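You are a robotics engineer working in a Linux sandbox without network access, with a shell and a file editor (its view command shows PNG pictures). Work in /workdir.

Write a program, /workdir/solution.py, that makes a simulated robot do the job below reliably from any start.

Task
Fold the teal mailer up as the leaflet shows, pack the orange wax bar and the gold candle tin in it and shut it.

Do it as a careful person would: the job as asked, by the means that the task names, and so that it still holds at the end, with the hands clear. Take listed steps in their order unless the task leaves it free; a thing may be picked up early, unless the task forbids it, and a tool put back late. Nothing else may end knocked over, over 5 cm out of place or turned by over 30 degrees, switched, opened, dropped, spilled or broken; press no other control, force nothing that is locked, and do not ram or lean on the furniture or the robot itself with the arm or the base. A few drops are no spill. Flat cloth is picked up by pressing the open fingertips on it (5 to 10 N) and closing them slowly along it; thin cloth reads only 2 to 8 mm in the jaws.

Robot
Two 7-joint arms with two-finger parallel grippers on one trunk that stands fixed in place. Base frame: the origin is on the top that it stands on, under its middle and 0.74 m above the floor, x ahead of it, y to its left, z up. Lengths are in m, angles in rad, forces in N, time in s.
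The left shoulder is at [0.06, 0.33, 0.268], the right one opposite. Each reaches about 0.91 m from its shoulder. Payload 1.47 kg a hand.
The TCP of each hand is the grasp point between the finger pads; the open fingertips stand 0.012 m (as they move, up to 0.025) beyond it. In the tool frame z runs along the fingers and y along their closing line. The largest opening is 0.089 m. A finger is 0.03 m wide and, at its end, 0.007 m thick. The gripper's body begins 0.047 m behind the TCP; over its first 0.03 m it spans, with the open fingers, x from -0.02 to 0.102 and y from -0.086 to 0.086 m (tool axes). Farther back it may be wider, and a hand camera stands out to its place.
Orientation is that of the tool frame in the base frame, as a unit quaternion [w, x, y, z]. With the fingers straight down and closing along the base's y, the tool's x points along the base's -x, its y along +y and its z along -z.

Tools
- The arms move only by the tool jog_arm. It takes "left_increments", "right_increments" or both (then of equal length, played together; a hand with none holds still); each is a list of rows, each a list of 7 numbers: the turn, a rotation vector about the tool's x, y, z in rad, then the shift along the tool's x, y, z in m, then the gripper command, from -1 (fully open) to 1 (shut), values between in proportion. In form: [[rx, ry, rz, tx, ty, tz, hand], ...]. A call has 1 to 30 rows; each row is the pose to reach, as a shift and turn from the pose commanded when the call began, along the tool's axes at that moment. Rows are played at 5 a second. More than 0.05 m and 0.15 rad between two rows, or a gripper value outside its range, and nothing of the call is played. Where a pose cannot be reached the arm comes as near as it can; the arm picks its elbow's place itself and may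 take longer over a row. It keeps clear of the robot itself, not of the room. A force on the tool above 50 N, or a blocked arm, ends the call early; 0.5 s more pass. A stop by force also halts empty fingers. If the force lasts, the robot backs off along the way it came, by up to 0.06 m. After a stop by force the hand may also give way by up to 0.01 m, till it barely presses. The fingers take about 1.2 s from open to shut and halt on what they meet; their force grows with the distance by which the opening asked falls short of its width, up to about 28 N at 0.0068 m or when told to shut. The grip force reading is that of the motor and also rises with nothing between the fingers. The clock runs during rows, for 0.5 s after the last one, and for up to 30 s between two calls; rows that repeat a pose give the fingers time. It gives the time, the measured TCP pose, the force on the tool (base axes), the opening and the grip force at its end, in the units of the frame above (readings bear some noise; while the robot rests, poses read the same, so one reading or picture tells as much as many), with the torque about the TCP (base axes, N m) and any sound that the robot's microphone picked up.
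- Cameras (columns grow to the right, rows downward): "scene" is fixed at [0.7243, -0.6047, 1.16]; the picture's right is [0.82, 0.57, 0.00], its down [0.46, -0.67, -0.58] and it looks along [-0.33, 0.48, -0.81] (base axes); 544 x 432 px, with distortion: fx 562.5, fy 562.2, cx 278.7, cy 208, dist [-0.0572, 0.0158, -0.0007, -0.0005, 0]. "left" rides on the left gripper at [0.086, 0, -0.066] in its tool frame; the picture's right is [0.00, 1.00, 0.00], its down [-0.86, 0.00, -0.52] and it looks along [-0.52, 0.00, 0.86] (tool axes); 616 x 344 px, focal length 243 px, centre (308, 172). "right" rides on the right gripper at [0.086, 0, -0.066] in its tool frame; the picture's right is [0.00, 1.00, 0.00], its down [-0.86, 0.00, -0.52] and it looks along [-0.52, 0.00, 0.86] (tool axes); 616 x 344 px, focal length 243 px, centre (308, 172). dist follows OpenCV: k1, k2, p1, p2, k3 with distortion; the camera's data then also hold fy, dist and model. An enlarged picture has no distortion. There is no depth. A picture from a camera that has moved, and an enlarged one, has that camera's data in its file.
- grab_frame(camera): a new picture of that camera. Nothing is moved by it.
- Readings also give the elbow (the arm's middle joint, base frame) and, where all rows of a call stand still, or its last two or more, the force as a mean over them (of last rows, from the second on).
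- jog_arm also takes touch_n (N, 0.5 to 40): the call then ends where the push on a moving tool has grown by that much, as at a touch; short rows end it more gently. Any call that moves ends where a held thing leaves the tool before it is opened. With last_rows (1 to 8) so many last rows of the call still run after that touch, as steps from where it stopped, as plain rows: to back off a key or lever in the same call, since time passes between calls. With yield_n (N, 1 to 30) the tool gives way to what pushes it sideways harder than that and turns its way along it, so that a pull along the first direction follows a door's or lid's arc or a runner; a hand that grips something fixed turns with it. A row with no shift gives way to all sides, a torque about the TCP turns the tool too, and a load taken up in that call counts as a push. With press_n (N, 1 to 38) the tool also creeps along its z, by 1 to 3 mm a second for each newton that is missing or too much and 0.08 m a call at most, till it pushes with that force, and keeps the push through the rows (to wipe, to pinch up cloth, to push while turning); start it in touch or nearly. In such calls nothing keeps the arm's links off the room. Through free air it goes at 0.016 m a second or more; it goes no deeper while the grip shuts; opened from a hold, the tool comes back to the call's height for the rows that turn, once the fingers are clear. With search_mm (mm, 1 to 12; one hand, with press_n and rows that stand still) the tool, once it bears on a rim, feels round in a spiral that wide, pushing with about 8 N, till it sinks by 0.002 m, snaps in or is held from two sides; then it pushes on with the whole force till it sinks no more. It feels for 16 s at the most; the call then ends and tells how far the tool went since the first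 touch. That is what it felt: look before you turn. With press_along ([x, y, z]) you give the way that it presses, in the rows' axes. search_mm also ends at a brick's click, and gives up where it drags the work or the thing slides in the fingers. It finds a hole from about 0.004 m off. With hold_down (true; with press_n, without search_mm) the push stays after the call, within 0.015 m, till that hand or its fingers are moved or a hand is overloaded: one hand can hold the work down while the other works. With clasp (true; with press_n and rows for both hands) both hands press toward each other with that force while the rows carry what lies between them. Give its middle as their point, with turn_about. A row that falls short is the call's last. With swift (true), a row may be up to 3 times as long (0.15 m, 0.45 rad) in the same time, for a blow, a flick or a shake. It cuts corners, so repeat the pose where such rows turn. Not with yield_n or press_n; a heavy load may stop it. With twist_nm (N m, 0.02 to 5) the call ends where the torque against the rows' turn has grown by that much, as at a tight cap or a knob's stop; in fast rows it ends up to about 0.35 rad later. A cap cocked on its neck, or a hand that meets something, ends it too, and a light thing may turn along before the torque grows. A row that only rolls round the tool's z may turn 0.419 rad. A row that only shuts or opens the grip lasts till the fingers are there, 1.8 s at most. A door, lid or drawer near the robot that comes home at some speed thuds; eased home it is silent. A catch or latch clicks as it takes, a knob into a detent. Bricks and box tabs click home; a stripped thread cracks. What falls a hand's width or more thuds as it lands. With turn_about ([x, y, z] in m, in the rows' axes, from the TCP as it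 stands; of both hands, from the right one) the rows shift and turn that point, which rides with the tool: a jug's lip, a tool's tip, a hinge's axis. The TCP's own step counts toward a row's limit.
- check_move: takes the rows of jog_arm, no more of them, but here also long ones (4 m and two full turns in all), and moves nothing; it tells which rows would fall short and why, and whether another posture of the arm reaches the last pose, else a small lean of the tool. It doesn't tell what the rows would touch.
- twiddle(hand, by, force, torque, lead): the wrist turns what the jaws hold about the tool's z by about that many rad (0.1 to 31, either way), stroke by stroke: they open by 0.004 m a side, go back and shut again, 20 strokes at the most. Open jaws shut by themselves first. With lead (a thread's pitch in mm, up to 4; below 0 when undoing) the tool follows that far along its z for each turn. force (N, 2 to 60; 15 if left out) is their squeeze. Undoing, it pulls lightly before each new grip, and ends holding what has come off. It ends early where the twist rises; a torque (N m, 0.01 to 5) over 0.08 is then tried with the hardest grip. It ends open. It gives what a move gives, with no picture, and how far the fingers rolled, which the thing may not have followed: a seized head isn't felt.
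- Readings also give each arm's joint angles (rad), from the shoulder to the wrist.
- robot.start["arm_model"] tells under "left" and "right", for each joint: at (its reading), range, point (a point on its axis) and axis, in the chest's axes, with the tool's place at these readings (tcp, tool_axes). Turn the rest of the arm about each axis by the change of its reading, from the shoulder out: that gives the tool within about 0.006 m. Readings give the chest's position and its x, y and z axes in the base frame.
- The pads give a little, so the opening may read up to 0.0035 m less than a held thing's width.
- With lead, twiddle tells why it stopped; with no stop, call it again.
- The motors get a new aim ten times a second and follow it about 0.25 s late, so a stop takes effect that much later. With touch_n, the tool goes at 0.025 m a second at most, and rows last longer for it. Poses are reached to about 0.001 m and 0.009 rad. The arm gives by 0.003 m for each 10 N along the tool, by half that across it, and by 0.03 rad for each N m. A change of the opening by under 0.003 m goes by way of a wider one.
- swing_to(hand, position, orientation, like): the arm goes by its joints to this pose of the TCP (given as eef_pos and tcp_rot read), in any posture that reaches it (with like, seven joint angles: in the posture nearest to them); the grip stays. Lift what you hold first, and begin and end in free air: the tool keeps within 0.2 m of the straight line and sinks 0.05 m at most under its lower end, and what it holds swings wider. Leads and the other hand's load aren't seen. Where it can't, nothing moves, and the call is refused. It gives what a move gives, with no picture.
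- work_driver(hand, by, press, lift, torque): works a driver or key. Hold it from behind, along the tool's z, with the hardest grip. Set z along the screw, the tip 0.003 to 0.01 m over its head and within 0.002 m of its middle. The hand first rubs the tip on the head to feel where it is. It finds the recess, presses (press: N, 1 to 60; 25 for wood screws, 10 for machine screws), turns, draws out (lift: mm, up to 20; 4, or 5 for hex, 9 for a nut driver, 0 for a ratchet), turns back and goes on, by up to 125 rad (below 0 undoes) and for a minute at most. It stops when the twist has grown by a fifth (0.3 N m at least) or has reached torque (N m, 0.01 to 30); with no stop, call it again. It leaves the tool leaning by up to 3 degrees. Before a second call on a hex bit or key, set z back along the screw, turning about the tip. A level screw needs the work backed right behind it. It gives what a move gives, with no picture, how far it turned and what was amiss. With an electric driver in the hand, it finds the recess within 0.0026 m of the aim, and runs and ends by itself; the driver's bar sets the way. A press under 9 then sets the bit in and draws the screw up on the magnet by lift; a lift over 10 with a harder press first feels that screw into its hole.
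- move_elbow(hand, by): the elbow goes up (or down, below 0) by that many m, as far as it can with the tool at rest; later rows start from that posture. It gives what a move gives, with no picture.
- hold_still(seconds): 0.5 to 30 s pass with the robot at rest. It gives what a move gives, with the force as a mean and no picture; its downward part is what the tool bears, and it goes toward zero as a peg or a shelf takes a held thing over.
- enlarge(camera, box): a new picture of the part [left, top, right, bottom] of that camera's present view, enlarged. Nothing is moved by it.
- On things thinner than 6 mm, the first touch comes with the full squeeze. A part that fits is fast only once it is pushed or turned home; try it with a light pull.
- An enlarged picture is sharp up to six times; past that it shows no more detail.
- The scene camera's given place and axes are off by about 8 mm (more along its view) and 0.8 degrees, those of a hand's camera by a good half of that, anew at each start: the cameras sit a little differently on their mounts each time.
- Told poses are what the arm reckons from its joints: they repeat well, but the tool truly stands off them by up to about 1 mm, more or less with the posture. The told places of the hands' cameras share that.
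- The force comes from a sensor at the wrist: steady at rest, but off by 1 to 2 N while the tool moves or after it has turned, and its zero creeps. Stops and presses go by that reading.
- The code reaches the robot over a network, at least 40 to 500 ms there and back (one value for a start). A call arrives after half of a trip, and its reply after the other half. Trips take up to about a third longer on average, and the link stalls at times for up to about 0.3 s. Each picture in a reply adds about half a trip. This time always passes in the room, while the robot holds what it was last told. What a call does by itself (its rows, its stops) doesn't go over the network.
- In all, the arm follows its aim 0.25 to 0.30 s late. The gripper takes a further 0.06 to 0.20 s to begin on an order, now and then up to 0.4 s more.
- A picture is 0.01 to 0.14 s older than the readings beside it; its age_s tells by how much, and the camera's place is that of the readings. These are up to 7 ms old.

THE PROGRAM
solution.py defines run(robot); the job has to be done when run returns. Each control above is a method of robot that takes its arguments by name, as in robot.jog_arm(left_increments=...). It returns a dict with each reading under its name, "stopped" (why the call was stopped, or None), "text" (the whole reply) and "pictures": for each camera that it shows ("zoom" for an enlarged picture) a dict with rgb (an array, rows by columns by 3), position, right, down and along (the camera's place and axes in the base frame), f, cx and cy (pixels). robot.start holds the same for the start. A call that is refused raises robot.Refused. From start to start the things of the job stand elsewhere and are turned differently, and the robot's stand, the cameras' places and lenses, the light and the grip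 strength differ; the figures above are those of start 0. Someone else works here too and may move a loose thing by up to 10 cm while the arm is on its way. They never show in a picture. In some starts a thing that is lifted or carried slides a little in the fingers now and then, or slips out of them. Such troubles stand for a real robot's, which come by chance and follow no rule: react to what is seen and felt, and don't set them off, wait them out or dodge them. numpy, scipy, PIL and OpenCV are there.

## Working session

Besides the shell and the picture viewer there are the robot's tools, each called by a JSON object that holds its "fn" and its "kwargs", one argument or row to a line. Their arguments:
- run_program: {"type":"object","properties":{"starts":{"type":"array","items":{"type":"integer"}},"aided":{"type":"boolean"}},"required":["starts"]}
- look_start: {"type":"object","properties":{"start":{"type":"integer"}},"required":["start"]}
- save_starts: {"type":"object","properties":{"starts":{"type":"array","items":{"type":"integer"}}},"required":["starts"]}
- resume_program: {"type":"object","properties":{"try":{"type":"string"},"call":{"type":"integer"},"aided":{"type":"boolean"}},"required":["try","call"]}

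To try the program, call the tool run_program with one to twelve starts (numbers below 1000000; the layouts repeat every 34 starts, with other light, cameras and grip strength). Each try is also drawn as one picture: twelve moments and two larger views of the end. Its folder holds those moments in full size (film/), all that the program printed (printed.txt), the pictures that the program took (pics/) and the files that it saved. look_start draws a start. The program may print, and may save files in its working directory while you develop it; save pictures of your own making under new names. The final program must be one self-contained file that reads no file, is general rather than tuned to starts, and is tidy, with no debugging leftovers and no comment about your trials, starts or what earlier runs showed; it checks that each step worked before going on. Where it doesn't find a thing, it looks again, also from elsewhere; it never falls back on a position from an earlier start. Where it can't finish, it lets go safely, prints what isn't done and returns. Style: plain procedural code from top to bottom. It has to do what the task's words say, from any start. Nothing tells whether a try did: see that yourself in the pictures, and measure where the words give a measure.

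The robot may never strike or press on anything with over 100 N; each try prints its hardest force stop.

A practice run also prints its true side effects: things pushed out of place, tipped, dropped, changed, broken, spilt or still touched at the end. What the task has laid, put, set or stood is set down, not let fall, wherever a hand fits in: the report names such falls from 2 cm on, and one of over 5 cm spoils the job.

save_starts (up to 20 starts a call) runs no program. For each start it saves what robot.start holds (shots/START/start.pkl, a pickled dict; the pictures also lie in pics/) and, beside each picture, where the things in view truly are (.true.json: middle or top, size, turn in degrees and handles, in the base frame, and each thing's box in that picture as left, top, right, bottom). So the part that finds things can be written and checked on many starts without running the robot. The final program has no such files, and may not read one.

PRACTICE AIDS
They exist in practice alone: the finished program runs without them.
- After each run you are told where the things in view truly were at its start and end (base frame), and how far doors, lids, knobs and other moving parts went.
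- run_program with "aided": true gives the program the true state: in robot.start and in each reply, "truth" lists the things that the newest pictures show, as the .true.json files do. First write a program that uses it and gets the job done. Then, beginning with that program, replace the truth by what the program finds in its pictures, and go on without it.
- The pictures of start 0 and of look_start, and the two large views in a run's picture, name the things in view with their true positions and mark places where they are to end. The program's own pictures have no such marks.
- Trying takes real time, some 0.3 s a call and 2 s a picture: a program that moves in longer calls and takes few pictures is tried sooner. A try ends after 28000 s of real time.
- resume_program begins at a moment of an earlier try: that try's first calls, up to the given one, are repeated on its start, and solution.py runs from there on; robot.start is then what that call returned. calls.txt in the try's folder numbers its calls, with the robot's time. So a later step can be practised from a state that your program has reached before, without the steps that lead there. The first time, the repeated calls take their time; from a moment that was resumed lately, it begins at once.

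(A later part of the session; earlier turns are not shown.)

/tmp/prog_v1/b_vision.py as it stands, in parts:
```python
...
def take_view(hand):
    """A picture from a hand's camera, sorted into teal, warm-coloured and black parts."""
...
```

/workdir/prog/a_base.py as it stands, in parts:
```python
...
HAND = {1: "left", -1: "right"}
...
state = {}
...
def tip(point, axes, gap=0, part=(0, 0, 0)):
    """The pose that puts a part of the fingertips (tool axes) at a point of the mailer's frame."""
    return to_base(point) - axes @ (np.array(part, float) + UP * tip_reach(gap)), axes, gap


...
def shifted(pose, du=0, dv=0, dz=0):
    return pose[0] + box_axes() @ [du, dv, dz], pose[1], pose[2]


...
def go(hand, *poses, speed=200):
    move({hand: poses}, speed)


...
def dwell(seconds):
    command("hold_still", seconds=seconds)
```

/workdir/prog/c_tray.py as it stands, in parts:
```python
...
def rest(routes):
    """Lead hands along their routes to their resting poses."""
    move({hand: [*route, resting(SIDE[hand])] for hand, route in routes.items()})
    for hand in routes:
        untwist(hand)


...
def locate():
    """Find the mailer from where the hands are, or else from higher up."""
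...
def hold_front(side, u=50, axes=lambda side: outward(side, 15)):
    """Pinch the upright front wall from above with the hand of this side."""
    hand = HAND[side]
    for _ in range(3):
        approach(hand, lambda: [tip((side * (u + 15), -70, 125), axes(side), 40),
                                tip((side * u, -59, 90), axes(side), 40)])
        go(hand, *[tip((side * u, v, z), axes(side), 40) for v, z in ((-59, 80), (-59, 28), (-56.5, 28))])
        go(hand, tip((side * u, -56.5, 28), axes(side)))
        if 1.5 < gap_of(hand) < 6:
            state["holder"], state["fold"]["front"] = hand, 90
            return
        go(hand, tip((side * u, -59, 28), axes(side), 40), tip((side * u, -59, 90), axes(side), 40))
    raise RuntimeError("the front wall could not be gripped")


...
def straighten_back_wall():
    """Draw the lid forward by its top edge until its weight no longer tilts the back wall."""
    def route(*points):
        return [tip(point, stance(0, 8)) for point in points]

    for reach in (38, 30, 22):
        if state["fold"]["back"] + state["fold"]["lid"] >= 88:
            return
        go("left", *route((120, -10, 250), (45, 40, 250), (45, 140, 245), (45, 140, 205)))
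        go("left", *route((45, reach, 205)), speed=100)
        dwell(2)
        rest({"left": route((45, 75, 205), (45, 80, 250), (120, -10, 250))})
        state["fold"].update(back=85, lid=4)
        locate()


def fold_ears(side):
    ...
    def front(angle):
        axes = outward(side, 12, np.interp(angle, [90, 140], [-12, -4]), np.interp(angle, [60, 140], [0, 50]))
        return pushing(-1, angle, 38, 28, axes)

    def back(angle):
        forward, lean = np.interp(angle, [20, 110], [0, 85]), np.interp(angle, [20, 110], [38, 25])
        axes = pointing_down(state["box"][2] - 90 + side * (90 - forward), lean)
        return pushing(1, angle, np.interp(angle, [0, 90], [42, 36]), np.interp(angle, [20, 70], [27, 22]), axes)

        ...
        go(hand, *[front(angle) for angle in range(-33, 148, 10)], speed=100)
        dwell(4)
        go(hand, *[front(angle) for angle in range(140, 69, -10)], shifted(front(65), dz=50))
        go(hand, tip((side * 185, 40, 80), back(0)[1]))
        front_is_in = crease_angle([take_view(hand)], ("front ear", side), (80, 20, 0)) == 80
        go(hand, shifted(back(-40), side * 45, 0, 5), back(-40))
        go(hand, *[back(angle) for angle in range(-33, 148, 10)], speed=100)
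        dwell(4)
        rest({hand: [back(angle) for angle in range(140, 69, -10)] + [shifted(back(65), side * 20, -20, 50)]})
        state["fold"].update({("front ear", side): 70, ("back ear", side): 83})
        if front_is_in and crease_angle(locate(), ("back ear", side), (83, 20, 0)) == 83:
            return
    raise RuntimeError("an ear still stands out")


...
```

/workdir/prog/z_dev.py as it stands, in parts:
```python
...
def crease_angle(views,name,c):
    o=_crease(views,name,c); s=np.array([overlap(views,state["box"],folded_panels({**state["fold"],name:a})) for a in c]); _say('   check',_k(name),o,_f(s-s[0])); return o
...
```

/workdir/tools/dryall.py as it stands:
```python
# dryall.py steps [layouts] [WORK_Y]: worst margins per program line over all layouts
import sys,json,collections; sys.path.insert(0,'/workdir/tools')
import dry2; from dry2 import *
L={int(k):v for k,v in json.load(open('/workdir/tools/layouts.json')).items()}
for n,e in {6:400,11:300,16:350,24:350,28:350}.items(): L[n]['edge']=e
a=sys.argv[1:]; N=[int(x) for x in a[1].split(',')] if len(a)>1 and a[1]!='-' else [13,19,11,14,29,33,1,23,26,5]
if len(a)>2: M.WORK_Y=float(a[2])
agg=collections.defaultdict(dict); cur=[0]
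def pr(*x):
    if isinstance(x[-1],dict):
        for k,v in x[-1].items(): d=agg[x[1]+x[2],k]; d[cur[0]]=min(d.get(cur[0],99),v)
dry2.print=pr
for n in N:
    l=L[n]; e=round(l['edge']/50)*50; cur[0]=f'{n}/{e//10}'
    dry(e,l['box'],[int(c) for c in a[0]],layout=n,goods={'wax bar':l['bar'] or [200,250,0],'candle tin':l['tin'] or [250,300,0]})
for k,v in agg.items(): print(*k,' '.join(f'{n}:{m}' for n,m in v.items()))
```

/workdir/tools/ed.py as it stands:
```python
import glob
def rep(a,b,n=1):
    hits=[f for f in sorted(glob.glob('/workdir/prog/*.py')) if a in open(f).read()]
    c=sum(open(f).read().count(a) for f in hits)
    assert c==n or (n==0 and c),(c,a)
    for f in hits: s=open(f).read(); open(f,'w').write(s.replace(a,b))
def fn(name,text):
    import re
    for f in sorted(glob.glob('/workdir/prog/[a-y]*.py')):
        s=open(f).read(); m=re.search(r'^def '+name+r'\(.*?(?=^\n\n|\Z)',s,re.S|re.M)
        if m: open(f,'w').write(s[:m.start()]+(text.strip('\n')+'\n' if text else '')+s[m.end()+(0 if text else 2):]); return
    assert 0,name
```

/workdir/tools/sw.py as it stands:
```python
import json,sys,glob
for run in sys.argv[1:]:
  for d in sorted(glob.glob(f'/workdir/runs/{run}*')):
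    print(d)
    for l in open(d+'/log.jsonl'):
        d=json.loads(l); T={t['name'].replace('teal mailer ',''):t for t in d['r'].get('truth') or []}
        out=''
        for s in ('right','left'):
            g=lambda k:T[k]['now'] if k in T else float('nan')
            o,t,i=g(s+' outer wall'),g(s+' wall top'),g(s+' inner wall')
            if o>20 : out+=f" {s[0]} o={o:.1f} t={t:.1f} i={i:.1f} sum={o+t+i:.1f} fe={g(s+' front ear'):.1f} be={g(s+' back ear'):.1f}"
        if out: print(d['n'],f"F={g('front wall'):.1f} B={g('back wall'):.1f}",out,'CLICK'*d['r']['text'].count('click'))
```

{"fn": "resume_program", "kwargs": {
  "try": "044_start1",
  "call": 161,
  "aided": true
}}

```text
start 1: the program ran to its end; ended at 360 s after 34 calls; force stops 0; side effects: post box front is still touched; picture: runs/046_start1/film.png
truly, at the start (base frame, m): teal mailer middle [0.181, -0.077, 0.002], turned 122.0 degrees; orange wax bar middle [0.212, 0.272, 0.009], turned -130.0 degrees; teal mailer inside top [0.178, -0.079, 0.003], turned 122.0 degrees; gold candle tin middle [0.284, 0.117, 0.01], turned -51.0 degrees; teal mailer left front ear middle [0.318, -0.132, 0.002], turned to -0.0 degrees (shut 90.0, open 0.0); teal mailer front wall middle [0.255, -0.03, 0.002], turned to 0.0 degrees (shut 90.0, open 0.0); teal mailer left outer wall middle [0.25, -0.187, 0.002], turned to 0.0 degrees (shut 90.0, open 0.0); teal mailer left wall top middle [0.269, -0.216, 0.002], turned to 0.0 degrees (shut 90.0, open 0.0); teal mailer left inner wall middle [0.287, -0.245, 0.002], turned to 0.0 degrees (shut 90.0, open 0.0); teal mailer left back ear middle [0.172, -0.224, 0.002], turned to 0.0 degrees (shut 90.0, open 0.0); teal mailer right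 front ear middle [0.19, 0.071, 0.002], turned to -0.0 degrees (shut 90.0, open 0.0); teal mailer back wall middle [0.106, -0.124, 0.002], turned to -0.0 degrees (shut 90.0, open 0.0); teal mailer right outer wall middle [0.112, 0.033, 0.002], turned to -0.0 degrees (shut 90.0, open 0.0); teal mailer right wall top middle [0.093, 0.063, 0.002], turned to 0.0 degrees (shut 90.0, open 0.0); teal mailer left lid wing middle [0.092, -0.263, 0.002], turned to 0.0 degrees (shut 90.0, open 0.0)
truly, at the end (base frame, m): teal mailer middle [0.368, -0.135, 0.002], turned 90.0 degrees; orange wax bar middle [0.212, 0.272, 0.009], turned -130.0 degrees; teal mailer inside top [0.364, -0.135, 0.003], turned 90.0 degrees; gold candle tin middle [0.283, 0.122, 0.01], turned -53.0 degrees; teal mailer front wall middle [0.425, -0.135, 0.034], turned to 89.1 degrees (shut 90.0, open 0.0); teal mailer left front ear middle [0.402, -0.238, 0.033], turned to 70.0 degrees (shut 90.0, open 0.0); teal mailer right front ear middle [0.401, -0.032, 0.033], turned to 70.7 degrees (shut 90.0, open 0.0); teal mailer back wall middle [0.308, -0.135, 0.033], turned to 83.4 degrees (shut 90.0, open 0.0); teal mailer right back ear middle [0.332, -0.036, 0.034], turned to 80.2 degrees (shut 90.0, open 0.0); teal mailer left back ear middle [0.333, -0.233, 0.035], turned to 83.4 degrees (shut 90.0, open 0.0); teal mailer left outer wall middle [0.369, -0.265, 0.002], turned to 0.7 degrees (shut 90.0, open 0.0); teal mailer lid middle [0.298, -0.135, 0.119], turned to 1.1 degrees (shut 90.0, open 0.0); teal mailer right outer wall middle [0.368, -0.005, 0.005], turned to 5.5 degrees (shut 90.0, open 0.0); teal mailer left wall top middle [0.369, -0.3, 0.003], turned to 0.4 degrees (shut 90.0, open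 0.0); teal mailer right lid wing middle [0.297, -0.025, 0.119], turned to -1.3 degrees (shut 90.0, open 0.0); teal mailer right wall top middle [0.368, 0.029, 0.011], turned to 38.7 degrees (shut 90.0, open 0.0)
truly, parts that move: teal mailer left front ear turns from 90 (shut) to 0 (open) degrees: -0 at the start, -0 to 70 on the way, 70 at the end; teal mailer front wall turns from 90 (shut) to 0 (open) degrees: 0 at the start, 0 to 92.9 on the way, 89.1 at the end; teal mailer left outer wall turns from 90 (shut) to 0 (open) degrees: 0 at the start, -1.2 to 0.7 on the way, 0.7 at the end; teal mailer left wall top turns from 90 (shut) to 0 (open) degrees: 0 at the start, 0 to 0.4 on the way, 0.4 at the end; teal mailer left inner wall turns from 90 (shut) to 0 (open) degrees: 0 at the start, 0 to 0.3 on the way, 0.3 at the end; teal mailer left back ear turns from 90 (shut) to 0 (open) degrees: 0 at the start, 0 to 83.5 on the way, 83.4 at the end; teal mailer right front ear turns from 90 (shut) to 0 (open) degrees: -0 at the start, -0 to 70.7 on the way, 70.7 at the end; teal mailer back wall turns from 90 (shut) to 0 (open) degrees: -0 at the start, -0 to 92.5 on the way, 83.4 at the end
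```

```bash
cd /workdir && tools/s l . 200; python tools/sw.py 046 | cut -c1-150
```

```text
03:39:27
#### 046_start1
== 4 roll_both_side_walls call 161 edge 401.0 F=89 B=86 fe-=70 fe+=69 be-=84 be+=80 M(365 -113 2 70 0) bar(212 272 9 -130 0) tin(283 122 10 -53 0)
162 301s slide_to L R g2.9 | M(368 -135 2 90 0) 
164   fit 0.88 (367.9 -134.9 89.9) d(-0 0 -0) err(-0.1 0.1 -0.1) back=85 lid=-2
165 305s straighten_b L | B=84 
166 307s straighten_b L | F=92 B=92 lid=6 M(368 -135 4 90 2) 
167 309s straighten_b hold_still  |  
168 312s straighten_b L | F=89 B=86 lid=1 M(368 -135 2 90 0) 
170   fit 0.91 (367.9 -134.8 89.9) d(-0 0 -0) err(-0.1 0.2 -0.1) back=86 lid=-0
171 316s straighten_b L |  
172 318s straighten_b L | F=93 B=92 lid=8 M(368 -135 5 90 3) 
173 320s straighten_b hold_still  |  
174 324s straighten_b L | F=89 B=86 lid=1 M(368 -135 2 90 0) 
176   fit 0.91 (367.9 -135.0 89.9) d(-0 -0 0) err(-0.1 -0.0 -0.1) back=86 lid=1
177 327s straighten_b L |  
178 329s straighten_b L | F=93 B=92 lid=10 tk=2 M(368 -135 6 90 3) 
179 332s straighten_b hold_still  |  
180 335s straighten_b L | F=89 B=86 lid=1 M(368 -135 2 90 0) 
182   fit 0.92 (367.8 -134.8 89.9) d(-0 0 0) err(-0.2 0.2 -0.1) back=86 lid=0
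183 340s roll_side_wa L |  
184 347s roll_side_wa L | o+=6 t+=39 
185 349s roll_side_wa L |  
186 352s roll_side_wa L | B=85 
187 353s roll_side_wa L |  
188 354s roll_side_wa L |  
189 356s roll_side_wa L |  
190 357s roll_side_wa L |  
191 358s roll_side_wa L |  
192 359s roll_side_wa L |  
FAILED RuntimeError('the tabs of a side wall did not click home')
/workdir/runs/046_start1
```

```bash
cd /workdir && for r in 029 030 031 032; do echo "## $r"; cut -c1-220 runs/${r}_start5/say.txt | sed 's/F[lr]([^)]*)//g' | head -14; done;  echo; cut -c1-250 runs/035_start5/say.txt | head -20; tools/s 044 'fold_ears|check' 200 | head -32
```

```text
## 029
1 72.5  l e(0.3 -0.1 -0.1)   | F=86 lfe=-13? rfe=-13 M347,-131,31 90 t31  
2 74.2  l e(-1.4 -1.3 4.2)   | F=86 B=21 lfe=-13? rfe=-13 ro=5 lid=12 tk=4 M344,-132,18 92 t10  
3 75.2  l e(-2.9 -2.0 5.4)   | F=86 B=32 lfe=-13? rfe=-13 ro=5 lid=12 tk=4 M343,-132,12 92 t5  
4 76.3  l e(-4.4 -3.5 9.4)   | F=86 B=34 lfe=-13? rfe=-13 ro=4 lid=12 tk=4 M342,-132,9 91 t5  
5 79.6  r e(-0.2 0.2 0.2)   | F=86 B=95 lfe=-13? rfe=-13 lid=5 M342,-132,2 91  
6 82.0  r e(-0.1 0.8 -0.3)   | F=86 B=134 lfe=-13? rfe=-13 lid=4 M343,-132,2 91  
got 134.48158566777445
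7 83.2  r e(-0.1 1.8 1.2)   | F=86 B=140 lfe=-13? rfe=-13 lbe=-6 rbe=-6 lid=4 M343,-132,2 91  
got 140.56587140916147
8 84.3  r e(0.0 3.0 2.8)   | F=86 B=144 lfe=-13? rfe=-13 lbe=-14 rbe=-14 lid=4 M343,-132,2 92  
got 144.80227628107215
9 85.2  r e(-0.2 2.6 2.7)   | F=86 B=147 lfe=-13? rfe=-13 lbe=-21 rbe=-21 lid=4 M343,-132,2 92  
got 147.3383252759097
10 91.9 wait F=86 B=149 lfe=-13? rfe=-13 lbe=-30 rbe=-30 lid=4 rw=-4 M343,-132,2 92
## 030
1 97.3  l e(2.7 2.8 -9.5) r e(0.1 1.2 -0.7)   (1.1 -0.8 -0.1 2.5 -0.1 1.4 -2.1) | F=86 B=88 rfe=-13 lbe=-14 rbe=-14 lid=4 M343,-131,2 92  
2 104.0  r e(0.2 0.5 -0.3)   (0.2 -0.2 0.2 2.3 0.1 1.1 0.7) | F=86 B=88 lfe=-13 rfe=-13 lbe=-14? rbe=-14 lid=4 M343,-131,2 92  
3 106.5  r e(-0.1 0.3 -0.4)   (0.1 -0.2 0.2 2.5 0.4 0.8 1.5) | F=86 B=88 lfe=-13 rfe=-13 lbe=-14? rbe=-14? lid=4 M343,-131,2 92  
4 108.0  r e(0.3 -0.1 -0.2)   (0.1 0.0 0.2 2.6 0.6 0.5 1.4) | F=86 B=88 lfe=-13 rfe=-13 lbe=-14 rbe=-14? lid=4 M343,-131,2 92  
5 109.9  r e(0.0 -1.0 -0.2) g2.9   (0.1 0.0 0.2 2.6 0.6 0.5 1.4) | F=90 B=87 lfe=-13 rfe=-13 lbe=-14 rbe=-14? lid=4 M344,-132,2 92  
6 111.2  r e(0.1 -0.5 -0.2) g2.9   (0.1 -0.1 0.2 2.7 0.6 0.5 1.3) | F=90 B=86 lfe=-13 rfe=-13 lbe=-14 rbe=-14? lid=4 M325,-150,2 90  
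7 112.1  r e(-0.2 -0.4 2.7) g2.9   (0.1 -0.1 0.2 2.7 0.6 0.5 1.3) | F=90 B=86 lfe=-13 rfe=-13 lbe=-14 rbe=-14? lid=4 M325,-150,2 90  
8 114.0  l e(3.7 2.8 -10.8)   (0.1 0.5 0.6 2.0 -0.0 0.7 2.2) | F=90 B=86 lfe=-13 rfe=-13 lbe=-14 rbe=-14? lid=4 M326,-150,2 90  
9 118.6  l e(3.4 3.5 -10.5)   (0.0 0.5 0.8 2.1 -0.1 0.6 1.6) | F=90 B=86 lfe=-13 rfe=153 lbe=-14 rbe=-14 lid=4? M327,-150,2 90  
10 123.2 wait F=90 B=86 lfe=-13 rfe=152 lbe=-14 rbe=-14 lid=4? M328,-149,2 90
11 125.9  l e(3.3 2.9 -10.4)   (-0.0 0.2 0.8 2.2 0.2 0.8 2.1) | F=90 B=86 lfe=-13 rfe=88 lbe=-14 rbe=-14 lid=4? M327,-149,2 90  
12 128.2  l e(3.9 3.2 -9.6)   (0.1 0.0 1.1 2.7 2.1 0.3 0.6) | F=90 B=86 lfe=-13 rfe=88 lbe=-14 rbe=-14 lid=4? M327,-149,2 90  
13 134.6  l e(3.4 2.7 -10.5)   (0.3 0.5 0.6 2.0 0.1 1.0 0.9) | F=90 B=78 lfe=-13 rfe=88 lbe=-14? rbe=142 lid=4 M326,-150,2 91  
14 139.2 wait F=90 B=73 lfe=-13 rfe=88 lbe=-14? rbe=139 lid=4 M326,-150,2 90
## 031
56 145.8  r e(-0.4 1.3 -0.5) g2.9   | F=90 B=73 rfe=88 lbe=-14 rbe=80 lid=4 M325,-149,2 90  
57 147.3  r e(-1.5 0.8 -0.8) g2.9   | F=90 B=73 rfe=88 lbe=-14 rbe=80 lid=4 M367,-150,2 90  
58 150.6  l e(-0.4 0.1 0.4)   (-0.0 0.6 0.7 1.6 -0.2 1.3 0.7) | F=90 B=73 rfe=88 rbe=80 M367,-150,2 90  
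59 153.1  l e(-0.8 -0.6 0.2)   (0.0 1.1 0.6 1.4 -0.2 1.5 0.6) | F=90 B=73 rfe=88 rbe=80 M367,-150,2 90  
60 154.6  l e(-0.4 -0.1 -0.0)   (0.0 1.0 0.7 1.4 -0.1 1.6 0.7) | F=90 B=73 rfe=88 rbe=80 ro=24 rt=4 ri=3 M366,-150,3 91 t1  
61 156.1  l e(-0.3 -0.1 0.0)   (0.1 1.0 0.7 1.3 -0.1 1.7 0.7) | F=90 B=73 rfe=88 rbe=80 ro=55 rt=4 ri=3 M366,-151,2 91  
62 157.4  l e(-0.2 -0.1 -0.0)   (0.2 1.0 0.7 1.2 -0.1 1.7 0.8) | F=90 B=73 rfe=89 rbe=87 ro=82 rt=4 ri=3 M367,-151,2 90  
64 159.6  l e(-0.2 -1.7 0.1)   (-0.1 0.7 0.9 1.6 0.0 1.3 0.7) | F=88 B=73 rfe=90 rbe=89 ro=90 rt=3 ri=2 M364,-150,3 92 t1  
65 161.6  l e(3.7 -8.2 2.6) r(-2.9 -13.0 19.9)   (-0.3 0.5 1.0 2.1 0.2 0.7 0.6) | F=88 B=73 rfe=90 rbe=91 ro=90 rt=9 ri=4 M354,-159,2 99 t1  
66 163.5  l e(0.2 0.2 0.9)   (-0.5 0.4 1.2 2.4 0.3 0.5 0.4) | F=89 B=73 rfe=91 rbe=91 ro=90 rt=12 ri=8 M366,-151,2 91  
68 165.7  l e(-0.1 -1.4 2.0) g62.5   (-0.4 0.5 1.1 2.4 0.3 0.4 0.4) | F=90 B=73 rfe=91 rbe=92 ro=90 rt=28 ri=12 M366,-151,2 91  
69 167.6  l e(-0.3 0.2 1.2) g54.3   (-0.2 0.5 1.0 2.3 0.2 0.5 0.5) | F=90 B=74 rfe=90 rbe=96 ro=90 rt=54 ri=12 M366,-151,2 91  
71 169.8  l e(0.5 0.5 4.1) g56.3   (0.1 0.5 0.7 2.1 -0.1 0.7 0.9) | F=90 B=74 rfe=90 rbe=100 ro=90 rt=65 ri=20 M367,-152,2 90  
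72 171.7  l e(1.8 -1.0 5.6) g46.9   (0.3 0.6 0.6 1.9 -0.2 0.9 1.0) | F=90 B=74 rfe=91 rbe=101 ro=90 rt=67 ri=24 M368,-152,2 90  
## 032
59 154.9  l e(-0.9 0.8 -0.2)   (0.0 -0.5 1.0 2.6 0.8 0.8 2.0) | F=90 B=73 rfe=88 rbe=80 lid=4 M367,-150,2 90  
60 156.4  l e(-0.6 0.3 0.2)   (-0.2 -0.3 1.0 2.5 0.7 0.8 1.9) | F=90 B=92 rfe=88 rbe=80 lid=6 rw=4 M367,-150,2 90  
61 159.3  l e(-0.9 0.9 0.5)   (-0.3 -0.1 0.9 2.3 0.4 0.8 1.8) | F=90 B=88 rfe=88 rbe=80 lid=5 M367,-150,2 90  
62 164.4  l e(-1.0 0.0 0.2)   (-0.0 1.1 0.7 1.4 -0.2 1.5 0.7) | F=90 B=88 rfe=88 rbe=80 lid=5 M367,-150,2 90  
63 165.9  l e(-0.7 0.1 -0.1)   (-0.1 1.0 0.8 1.4 -0.2 1.6 0.7) | F=90 B=87 rfe=88 rbe=80 ro=23 rt=5 ri=3 lid=5 M366,-150,3 91 t1  
64 167.2  l e(-0.4 0.0 0.6)   (0.0 1.0 0.8 1.3 -0.2 1.7 0.8) | F=90 B=84 rfe=88 rbe=83 ro=55 rt=5 ri=3 lid=5 M366,-151,2 91  
65 168.6  l e(-0.4 -0.2 0.1)   (0.1 1.1 0.8 1.2 -0.1 1.7 0.8) | F=90 B=84 rfe=89 rbe=88 ro=82 rt=5 ri=3 lid=5? M367,-151,2 90  
66 170.5  l e(0.1 -0.4 1.1)   (0.3 1.2 0.8 0.9 -0.1 1.8 0.9) | F=90 B=84 rfe=90 rbe=90 ro=90 rt=28 ri=13 lid=5? M366,-151,2 90  
68 173.1  l e(-0.4 -0.4 1.2)   (0.3 0.8 0.7 1.5 -0.1 1.3 1.7) | F=90 B=83 rfe=90 rbe=90 ro=90 rt=64 ri=11 lid=5 M367,-150,2 90  
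69 175.4  l e(-1.0 -0.4 1.0)   (0.5 0.5 0.5 1.9 -0.2 0.9 2.6) | F=90 B=83 rfe=90 rbe=90 ro=90 rt=83 ri=10 lid=4 M366,-150,2 90  
70 176.9  l e(-1.4 0.2 1.6)   (0.5 0.5 0.5 1.8 -0.2 0.9 2.6) | F=90 B=84 rfe=90 rbe=90 ro=90 rt=90 ri=23 lid=4 M367,-150,2 90  
71 178.4  l e(-1.4 0.4 1.3)   (0.5 0.6 0.4 1.8 -0.3 1.0 2.7) | F=90 B=84 rfe=90 rbe=90 ro=90 rt=92 ri=42 lid=4 M367,-150,2 90  
72 179.9  l e(-0.9 -0.2 0.5)   (0.6 0.6 0.4 1.8 -0.3 1.0 2.7) | F=90 B=85 rfe=90 rbe=90 ro=90 rt=94 ri=62 lid=4 M367,-149,2 90  
74 181.1  l e(-3.0 -0.0 2.8)   (0.6 0.6 0.4 1.8 -0.3 1.0 2.7) | F=90 B=85 rfe=90 rbe=89 ro=89 rt=95 ri=67 lid=4 M367,-148,2 90  

100 205.1  l e(-0.4 1.2 0.0) Fl(-0.3 0.6 -1.3) Fr(2.2 -0.5 -0.9) | F=90 B=85 lfe=-13 lbe=-13 lid=4 M367,-150,2 90  
101 207.7  r e(-0.2 0.9 -0.3) g2.9 Fl(-0.1 0.8 -1.1) Fr(2.4 -1.2 -0.4) | F=90 B=85 lfe=-13 lbe=-13 lid=4 M339,-49,2 90  
102 209.0  r e(-0.5 0.5 0.6) Fl(0.2 1.0 -1.0) Fr(2.4 -0.9 -0.4) | F=90 B=85 lfe=-13 lbe=-13 lid=4 M340,-49,2 90  
103 210.5  r e(-1.6 1.1 0.0) Fl(0.2 0.9 -0.9) Fr(2.1 -0.8 -0.4) | F=90 B=85 lfe=-13 lbe=-13 lid=4 M340,-49,2 90  
104 212.0  r e(-1.6 0.4 -0.4) Fl(-0.2 1.1 -0.8) Fr(2.1 -1.1 -0.8) | F=90 B=85? lfe=-13 lbe=-13? lid=4 M340,-49,2 90  
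105 213.7  l e(-0.6 0.6 -0.6) Fl(-0.1 0.7 -0.7) Fr(2.2 -0.7 -0.4) | F=90 B=85 lfe=-13 lbe=-13? lid=4 M340,-49,2 90  
106 215.4  l e(-0.2 0.4 -0.5) g2.9 Fl(-0.4 1.2 0.0) Fr(2.2 -0.7 -0.6) | F=90 B=85 lfe=-13 lbe=-13? lid=4 M340,-49,2 90  
107 216.7  l e(-0.8 0.3 -0.4) g2.9 Fl(-0.4 0.8 -0.5) Fr(2.1 -0.9 -0.6) | F=90 B=85 lfe=-13 lbe=-13? lid=4 M367,-50,2 90  
108 218.4  r e(-0.7 0.8 0.3) Fl(0.2 1.1 -0.7) Fr(2.4 -0.9 -0.3) (0.1 0.3 0.1 2.2 0.3 0.8 1.6) | F=90 B=85 lfe=-13 lbe=-13? lid=4 M367,-49,2 90  
109 222.9  r e(-0.6 1.6 0.2) Fl(0.5 -0.8 -0.9) Fr(2.1 0.4 -0.5) (0.1 0.2 0.3 2.4 0.4 0.7 0.8) | F=90 B=85 lfe=165 lbe=-13 lid=4? M368,-50,2 90  
110 227.6 wait F=90 B=85 lfe=168 lbe=-13 lid=4? M367,-50,2 90
111 230.3  r e(-0.5 0.9 -0.1) Fl(-0.4 0.9 -0.6) Fr(1.9 -0.8 -0.6) (0.1 0.0 0.2 2.4 0.3 0.9 1.6) | F=90 B=85 lfe=98 lbe=-13 lid=4? M367,-49,2 90  
112 233.1  r e(-0.4 0.8 -0.2) Fl(-0.0 0.9 -0.5) Fr(1.8 -0.7 -0.1) (0.1 -0.3 0.1 3.0 1.3 0.7 0.6) | F=90 B=85 lfe=98 lbe=-13 lid=4? M367,-49,2 90  
113 239.4  r e(-0.2 0.8 -0.1) Fl(1.0 1.5 -0.9) Fr(1.5 -2.0 -0.3) (0.3 0.2 0.2 2.3 0.2 1.0 0.4) | F=90 B=85 lfe=98 lbe=145 lid=4 M366,-49,2 89  
114 244.1 wait F=90 B=85 lfe=98 lbe=145 lid=4 M366,-49,2 89
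115 247.6  r e(-1.0 1.2 -0.3) Fl(0.2 1.1 -0.6) Fr(2.5 -0.6 -0.9) (0.1 0.0 0.1 2.5 0.5 1.0 0.6) | F=90 B=85 lfe=86 lbe=84 lid=4? M367,-49,2 90  
116 249.7  r e(-0.6 0.6 -0.9) Fl(-0.2 1.1 -0.5) Fr(2.6 -1.2 -1.0) (0.1 0.3 0.1 1.9 0.0 1.3 0.2) | F=90 B=85 lfe=86 lbe=84 lid=4 M367,-49,2 90  
117 252.2  r e(-0.4 1.3 -1.3) Fl(-0.2 0.8 -0.8) Fr(1.7 -1.0 -0.6) (0.1 0.8 0.1 1.8 0.1 1.4 0.1) | F=90 B=85 lfe=86 lbe=84? lid=4 M367,-49,2 90  
118 255.9  r e(-1.3 0.2 0.8) Fl(1.8 1.9 -0.8) Fr(-0.4 -1.4 0.1) (0.2 0.6 0.2 1.6 0.2 1.7 0.4) | F=90 B=85 lfe=90 lbe=90 lo=90 lt=28 li=13 lid=4? M366,-49,2 90  
119 261.1  r e(0.0 0.9 0.2) Fl(-1.1 1.6 -0.8) Fr(4.3 -1.5 1.3) (0.6 0.2 0.1 2.4 -0.1 0.7 2.2) | F=90 B=85 lfe=90 lbe=90 lo=90 lt=96 li=52 lid=4 M366,-50,2 90  
03:39:36
#### 044_start1
   check front 85 (0 -307 -871)
   check back 85 (0 -975 -1282)
119 201s fold_ears R |  
120 205s fold_ears R | fe-=151 
121 210s fold_ears hold_still  |  
122 213s fold_ears R | fe-=87 
123 215s fold_ears R |  
124 221s fold_ears R | fe-=90 be-=145 M(363 -135 2 119 1) 
125 226s fold_ears hold_still  | fe-=87 
126 231s fold_ears R | fe-=70 
   check fe- 85 (0 0 -1)
   check be- 85 (0 -50 -96)
147 261s fold_ears L |  
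148 266s fold_ears L | B=80 fe+=150 
149 270s fold_ears hold_still  |  
150 273s fold_ears L | fe+=87 
151 275s fold_ears L |  
152 282s fold_ears L | B=78 fe+=108 be+=139 
153 286s fold_ears hold_still  | fe+=106 
154 291s fold_ears L g76.9 | fe+=69 be+=80 
   check fe+ 85 (0 0 -2)
   check be+ 85 (0 -68 -133)
#### 044_start13
   check front 85 (0 -348 -927)
#### 044_start14
   check front 85 (0 -420 -820)
   check back 85 (0 -967 -1323)
95 156s fold_ears R |  
96 161s fold_ears R | fe-=148 
97 165s fold_ears hold_still  |  
```

```bash
cd /workdir && python - <<'P'
import sys; sys.path.insert(0,'tools')
from ed import *
rep('for reach in (38, 30, 22):','for reach in (10, 2, -6):')
rep('state["fold"]["lid"] >= 88:','state["fold"]["lid"] >= 89:')
rep('state["fold"].update(back=85, lid=4)','state["fold"].update(back=87, lid=4)')
rep('rest({hand: [back(angle) for angle in range(140, 69, -10)] + [shifted(back(65), side * 20, -20, 50)]})',
    'rest({hand: [back(angle) for angle in range(140, 99, -10)] + [shifted(back(100), 0, -15, 60)]})')
P
tools/mk 5 044_start1 3
```

```text
resume at call 106
```

{"fn": "resume_program", "kwargs": {
  "try": "044_start1",
  "call": 106,
  "aided": true
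}}

```text
start 1: the program ran to its end; ended at 335 s after 77 calls; force stops 0; side effects: post box front is still touched; picture: runs/047_start1/film.png
truly, at the start (base frame, m): teal mailer middle [0.181, -0.077, 0.002], turned 122.0 degrees; orange wax bar middle [0.212, 0.272, 0.009], turned -130.0 degrees; teal mailer inside top [0.178, -0.079, 0.003], turned 122.0 degrees; gold candle tin middle [0.284, 0.117, 0.01], turned -51.0 degrees; teal mailer left front ear middle [0.318, -0.132, 0.002], turned to -0.0 degrees (shut 90.0, open 0.0); teal mailer front wall middle [0.255, -0.03, 0.002], turned to 0.0 degrees (shut 90.0, open 0.0); teal mailer left outer wall middle [0.25, -0.187, 0.002], turned to 0.0 degrees (shut 90.0, open 0.0); teal mailer left wall top middle [0.269, -0.216, 0.002], turned to 0.0 degrees (shut 90.0, open 0.0); teal mailer left inner wall middle [0.287, -0.245, 0.002], turned to 0.0 degrees (shut 90.0, open 0.0); teal mailer left back ear middle [0.172, -0.224, 0.002], turned to 0.0 degrees (shut 90.0, open 0.0); teal mailer right front ear middle [0.19, 0.071, 0.002], turned to -0.0 degrees (shut 90.0, open 0.0); teal mailer back wall middle [0.106, -0.124, 0.002], turned to -0.0 degrees (shut 90.0, open 0.0); teal mailer right outer wall middle [0.112, 0.033, 0.002], turned to -0.0 degrees (shut 90.0, open 0.0); teal mailer right wall top middle [0.093, 0.063, 0.002], turned to 0.0 degrees (shut 90.0, open 0.0); teal mailer left lid wing middle [0.092, -0.263, 0.002], turned to 0.0 degrees (shut 90.0, open 0.0)
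truly, at the end (base frame, m): teal mailer middle [0.369, -0.135, 0.002], turned 90.0 degrees; orange wax bar middle [0.212, 0.272, 0.009], turned -130.0 degrees; teal mailer inside top [0.365, -0.135, 0.003], turned 90.0 degrees; gold candle tin middle [0.283, 0.122, 0.01], turned -53.0 degrees; teal mailer front wall middle [0.425, -0.135, 0.033], turned to 89.2 degrees (shut 90.0, open 0.0); teal mailer left front ear middle [0.402, -0.239, 0.033], turned to 70.2 degrees (shut 90.0, open 0.0); teal mailer back wall middle [0.309, -0.136, 0.033], turned to 84.0 degrees (shut 90.0, open 0.0); teal mailer right front ear middle [0.401, -0.032, 0.033], turned to 71.0 degrees (shut 90.0, open 0.0); teal mailer right back ear middle [0.333, -0.037, 0.034], turned to 81.1 degrees (shut 90.0, open 0.0); teal mailer left back ear middle [0.334, -0.234, 0.034], turned to 82.6 degrees (shut 90.0, open 0.0); teal mailer left outer wall middle [0.369, -0.265, 0.002], turned to 0.7 degrees (shut 90.0, open 0.0); teal mailer lid middle [0.303, -0.136, 0.119], turned to 4.4 degrees (shut 90.0, open 0.0); teal mailer right outer wall middle [0.368, -0.006, 0.005], turned to 5.3 degrees (shut 90.0, open 0.0); teal mailer left wall top middle [0.369, -0.3, 0.003], turned to 1.1 degrees (shut 90.0, open 0.0); teal mailer right lid wing middle [0.302, -0.025, 0.119], turned to -1.5 degrees (shut 90.0, open 0.0); teal mailer right wall top middle [0.368, 0.028, 0.01], turned to 38.8 degrees (shut 90.0, open 0.0)
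truly, parts that move: teal mailer left front ear turns from 90 (shut) to 0 (open) degrees: -0 at the start, -7.6 to 151.3 on the way, 70.2 at the end; teal mailer front wall turns from 90 (shut) to 0 (open) degrees: 0 at the start, 0 to 138.6 on the way, 89.2 at the end; teal mailer left outer wall turns from 90 (shut) to 0 (open) degrees: 0 at the start, -2 to 0.7 on the way, 0.7 at the end; teal mailer left wall top turns from 90 (shut) to 0 (open) degrees: 0 at the start, 0 to 1.2 on the way, 1.1 at the end; teal mailer left inner wall turns from 90 (shut) to 0 (open) degrees: 0 at the start, 0 to 0.9 on the way, 0.9 at the end; teal mailer left back ear turns from 90 (shut) to 0 (open) degrees: 0 at the start, -25.9 to 145.4 on the way, 82.6 at the end; teal mailer right front ear turns from 90 (shut) to 0 (open) degrees: -0 at the start, -7.6 to 149.6 on the way, 71 at the end; teal mailer back wall turns from 90 (shut) to 0 (open) degrees: -0 at the start, -1.3 to 147.1 on the way, 84 at the end
```

```bash
cd /workdir && tools/s l . 170 | grep -v 'hold_still  |  $' ; python tools/sw.py 047 | cut -c1-150
```

```text
03:52:35
#### 047_start1
== 3 fold_all_ears call 106 edge 401.0 be-=-11 be+=-11 M(343 -134 2 91 0) bar(212 272 9 -130 0) tin(283 122 10 -53 0)
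107 188s approach L | F=81 B=86 
109   fit 0.45 (342.2 -132.4 91.3) d(-0 0 0) err(-0.8 1.6 0.3) back=85 lid=4
109   fit 0.45 (342.2 -132.4 91.3) d(-0 0 0) err(-0.8 1.6 0.3) back=85 lid=4
110 190s approach L R |  
112   fit 0.75 (343.5 -131.8 91.2) d(1 1 0) err(0.5 2.2 0.2) front=86 back=84 lid=3
113 192s approach L R |  
114 194s hold_front L |  
115 195s hold_front L g2.9 | F=90 B=84 
116 198s slide_to L g2.9 q(0.7 0.3 0.3 2.5 0.8 -0.0 -0.9) R | B=82 M(365 -136 2 120 0) 
118   fit 0.82 (364.0 -133.9 119.4) d(-2 1 -1) err(-2.0 2.1 -0.6) back=81 lid=3
119 200s fold_ears R |  
120 205s fold_ears R | fe-=151 
122 212s fold_ears R | fe-=88 
123 214s fold_ears R |  
   check fe- 80 (0 -7 -109)
125 216s fold_ears R |  
126 222s fold_ears R | fe-=91 be-=145 
127 227s fold_ears hold_still  | B=78 fe-=88 
128 231s fold_ears R | fe-=70 
130   fit 0.83 (363.5 -134.0 119.4) d(-0 -0 0) err(-1.5 2.0 -0.6) back=77 lid=0
   check be- 83 (0 -47 -87)
131 234s slide_to L g2.9 R | M(363 -137 2 95 0) 
132 235s let_go L | F=82 
133 241s let_go L | be-=83 
134 242s let_go swing_to left |  
135 243s approach R |  
137   fit 0.86 (362.3 -133.9 95.1) d(1 1 0) err(-0.7 3.1 -0.9) front=82 back=76 lid=4
138 246s hold_front R |  
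139 247s hold_front R g2.9 | F=89 
140 250s slide_to L R g2.9 | M(365 -113 2 70 1) 
141 251s slide_to swing_to left |  
143   fit 0.86 (364.1 -112.7 69.9) d(-2 -3 -0) err(-0.9 1.3 -0.1) back=75 lid=2
144 253s fold_ears L |  
145 258s fold_ears L | fe+=149 
147 265s fold_ears L | fe+=87 
148 267s fold_ears L |  
   check fe+ 80 (0 -1 -95)
150 269s fold_ears L |  
151 275s fold_ears L | fe+=91 be+=141 
152 280s fold_ears hold_still  | B=76 fe+=87 
153 284s fold_ears L | fe+=70 be+=81 
155   fit 0.89 (364.9 -113.2 69.6) d(1 -0 -0) err(-0.1 0.8 -0.4) back=77 lid=-1
   check be+ 83 (0 -69 -148)
== 4 roll_both_side_walls call 155 edge 401.0 F=90 B=76 fe-=70 fe+=70 be-=83 be+=81 M(365 -114 2 70 0) bar(212 272 9 -130 0) tin(283 122 10 -53 0)
156 286s slide_to L R g2.9 | M(369 -136 2 90 0) 
158   fit 0.96 (368.0 -134.8 89.8) d(0 0 -0) err(-1.0 1.2 -0.2) back=78 lid=-3
159 290s straighten_b L |  
160 292s straighten_b L | F=93 B=93 o-=-2 lid=14 tk=3 M(369 -135 6 90 4) 
162 298s straighten_b L g61.9 | F=90 B=87 o-=0 lid=3 M(369 -135 2 90 0) 
164   fit 0.85 (367.9 -135.2 89.8) d(-0 -0 0) err(-1.1 -0.2 -0.2) back=87 lid=1
165 302s straighten_b L |  
166 304s straighten_b L | F=93 B=93 o-=-2 lid=16 M(369 -135 6 90 4) 
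168 310s straighten_b L | F=90 B=87 o-=0 lid=5 M(369 -135 2 90 0) 
170   fit 0.84 (367.9 -135.1 89.8) d(-0 0 0) err(-1.1 -0.1 -0.2) back=87 lid=3
171 314s roll_side_wa L |  
172 321s roll_side_wa L | o+=5 t+=39 
173 323s roll_side_wa L |  
174 326s roll_side_wa L | B=85 
175 328s roll_side_wa L |  
176 329s roll_side_wa L |  
177 330s roll_side_wa L |  
178 331s roll_side_wa L |  
179 332s roll_side_wa L |  
180 334s roll_side_wa L |  
FAILED RuntimeError('the tabs of a side wall did not click home')
/workdir/runs/047_start1
```

```bash
cd /workdir && python - <<'P'
import sys; sys.path.insert(0,'tools')
from ed import *
s=open('prog/c_tray.py').read()
a=s.index("    hand = HAND[side]\n    for _ in range(2):\n        go(hand, shifted(front(-45)"); b=s.index('    raise RuntimeError("an ear still stands out")')
s=s[:a]+'''    def beside():
        return tip((side * 185, 40, 80), back(0)[1])

    hand = HAND[side]
    for _ in range(2):
        go(hand, beside(), shifted(back(-40), side * 45, 0, 5), back(-40))
        go(hand, *[back(angle) for angle in range(-33, 148, 10)], speed=100)
        dwell(4)
        go(hand, *[back(angle) for angle in range(140, 69, -10)], shifted(back(65), side * 20, -20, 50))
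        go(hand, shifted(front(-45), dz=45), front(-45))
        go(hand, *[front(angle) for angle in range(-33, 148, 10)], speed=100)
        dwell(4)
        go(hand, *[front(angle) for angle in range(140, 69, -10)], shifted(front(65), dz=50), beside())
        state["fold"].update({("front ear", side): 87, ("back ear", side): 83})
        front_is_in = crease_angle([take_view(hand)], ("front ear", side), (87, 20, 0)) == 87
        rest({hand: []})
        if front_is_in and crease_angle(locate(), ("back ear", side), (83, 20, 0)) == 83:
            return
'''+s[b:]
open('prog/c_tray.py','w').write(s)
rep('for reach in (10, 2, -6):','for reach in (6, -2, -10):')
rep('state["fold"]["lid"] >= 89:','state["fold"]["lid"] >= 88:')
P
tools/mk 5 044_start1 3; python tools/dryall.py 3 1 2>&1 | tail -8
```

```text
    ~~~~~~~^^^^^^^^^^^^^^^^^^^^^^^^^^^^^^^^^^^^^^^^^^^^^^^^^^^^^^^^^^^^^
  File "/workdir/prog/c_tray.py", line 91, in hold_at
    slide_to(inset, y, heading)
    ~~~~~~~~^^^^^^^^^^^^^^^^^^^
  File "/workdir/prog/c_tray.py", line 71, in slide_to
    goal = np.array([state["edge"] - inset, y, heading], float)
                     ~~~~~^^^^^^^^
KeyError: 'edge'resume at call 106
```

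{"fn": "resume_program", "kwargs": {
  "try": "044_start1",
  "call": 106,
  "aided": true
}}

```text
start 1: the program ran to its end; ended at 365 s after 92 calls; force stops 0; side effects: post box front is still touched; picture: runs/048_start1/film.png
truly, at the start (base frame, m): teal mailer middle [0.181, -0.077, 0.002], turned 122.0 degrees; orange wax bar middle [0.212, 0.272, 0.009], turned -130.0 degrees; teal mailer inside top [0.178, -0.079, 0.003], turned 122.0 degrees; gold candle tin middle [0.284, 0.117, 0.01], turned -51.0 degrees; teal mailer left front ear middle [0.318, -0.132, 0.002], turned to -0.0 degrees (shut 90.0, open 0.0); teal mailer front wall middle [0.255, -0.03, 0.002], turned to 0.0 degrees (shut 90.0, open 0.0); teal mailer left outer wall middle [0.25, -0.187, 0.002], turned to 0.0 degrees (shut 90.0, open 0.0); teal mailer left wall top middle [0.269, -0.216, 0.002], turned to 0.0 degrees (shut 90.0, open 0.0); teal mailer left inner wall middle [0.287, -0.245, 0.002], turned to 0.0 degrees (shut 90.0, open 0.0); teal mailer left back ear middle [0.172, -0.224, 0.002], turned to 0.0 degrees (shut 90.0, open 0.0); teal mailer right front ear middle [0.19, 0.071, 0.002], turned to -0.0 degrees (shut 90.0, open 0.0); teal mailer back wall middle [0.106, -0.124, 0.002], turned to -0.0 degrees (shut 90.0, open 0.0); teal mailer right outer wall middle [0.112, 0.033, 0.002], turned to -0.0 degrees (shut 90.0, open 0.0); teal mailer right wall top middle [0.093, 0.063, 0.002], turned to 0.0 degrees (shut 90.0, open 0.0); teal mailer left lid wing middle [0.092, -0.263, 0.002], turned to 0.0 degrees (shut 90.0, open 0.0)
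truly, at the end (base frame, m): teal mailer middle [0.368, -0.133, 0.002], turned 90.0 degrees; teal mailer inside top [0.364, -0.132, 0.004], turned 90.0 degrees; teal mailer front wall middle [0.425, -0.133, 0.032], turned to 91.2 degrees (shut 90.0, open 0.0); teal mailer right inner wall middle [0.37, -0.041, 0.034], turned to 91.2 degrees (shut 90.0, open 0.0); teal mailer right wall top middle [0.37, -0.037, 0.065], turned to 88.1 degrees (shut 90.0, open 0.0); teal mailer left front ear middle [0.399, -0.229, 0.031], turned to 87.6 degrees (shut 90.0, open 0.0); teal mailer right outer wall middle [0.37, -0.034, 0.034], turned to 89.6 degrees (shut 90.0, open 0.0); teal mailer back wall middle [0.31, -0.132, 0.035], turned to 85.2 degrees (shut 90.0, open 0.0); teal mailer left back ear middle [0.334, -0.23, 0.035], turned to 83.2 degrees (shut 90.0, open 0.0); teal mailer left inner wall middle [0.369, -0.248, 0.07], turned to 55.6 degrees (shut 90.0, open 0.0); teal mailer left outer wall middle [0.368, -0.253, 0.025], turned to 45.0 degrees (shut 90.0, open 0.0); teal mailer right back ear middle [0.336, -0.037, 0.035], turned to 89.5 degrees (shut 90.0, open 0.0); teal mailer lid middle [0.307, -0.132, 0.121], turned to 2.8 degrees (shut 90.0, open 0.0); teal mailer left wall top middle [0.369, -0.275, 0.05], turned to 48.6 degrees (shut 90.0, open 0.0); teal mailer left lid wing middle [0.307, -0.242, 0.122], turned to 0.1 degrees (shut 90.0, open 0.0); teal mailer tuck flap middle [0.307, -0.132, 0.204], turned to 1.3 degrees (shut 90.0, open 0.0)
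truly, parts that move: teal mailer left front ear turns from 90 (shut) to 0 (open) degrees: -0 at the start, -1 to 151.2 on the way, 87.6 at the end; teal mailer front wall turns from 90 (shut) to 0 (open) degrees: 0 at the start, 0 to 92.4 on the way, 91.2 at the end; teal mailer left outer wall turns from 90 (shut) to 0 (open) degrees: 0 at the start, -0.6 to 90 on the way, 45 at the end; teal mailer left wall top turns from 90 (shut) to 0 (open) degrees: 0 at the start, 0 to 91.7 on the way, 48.6 at the end; teal mailer left inner wall turns from 90 (shut) to 0 (open) degrees: 0 at the start, 0 to 104.2 on the way, 55.6 at the end; teal mailer left back ear turns from 90 (shut) to 0 (open) degrees: 0 at the start, -10.7 to 145.6 on the way, 83.2 at the end; teal mailer right front ear turns from 90 (shut) to 0 (open) degrees: -0 at the start, -1 to 150.3 on the way, 89.5 at the end; teal mailer back wall turns from 90 (shut) to 0 (open) degrees: -0 at the start, -0 to 92.5 on the way, 85.2 at the end
```

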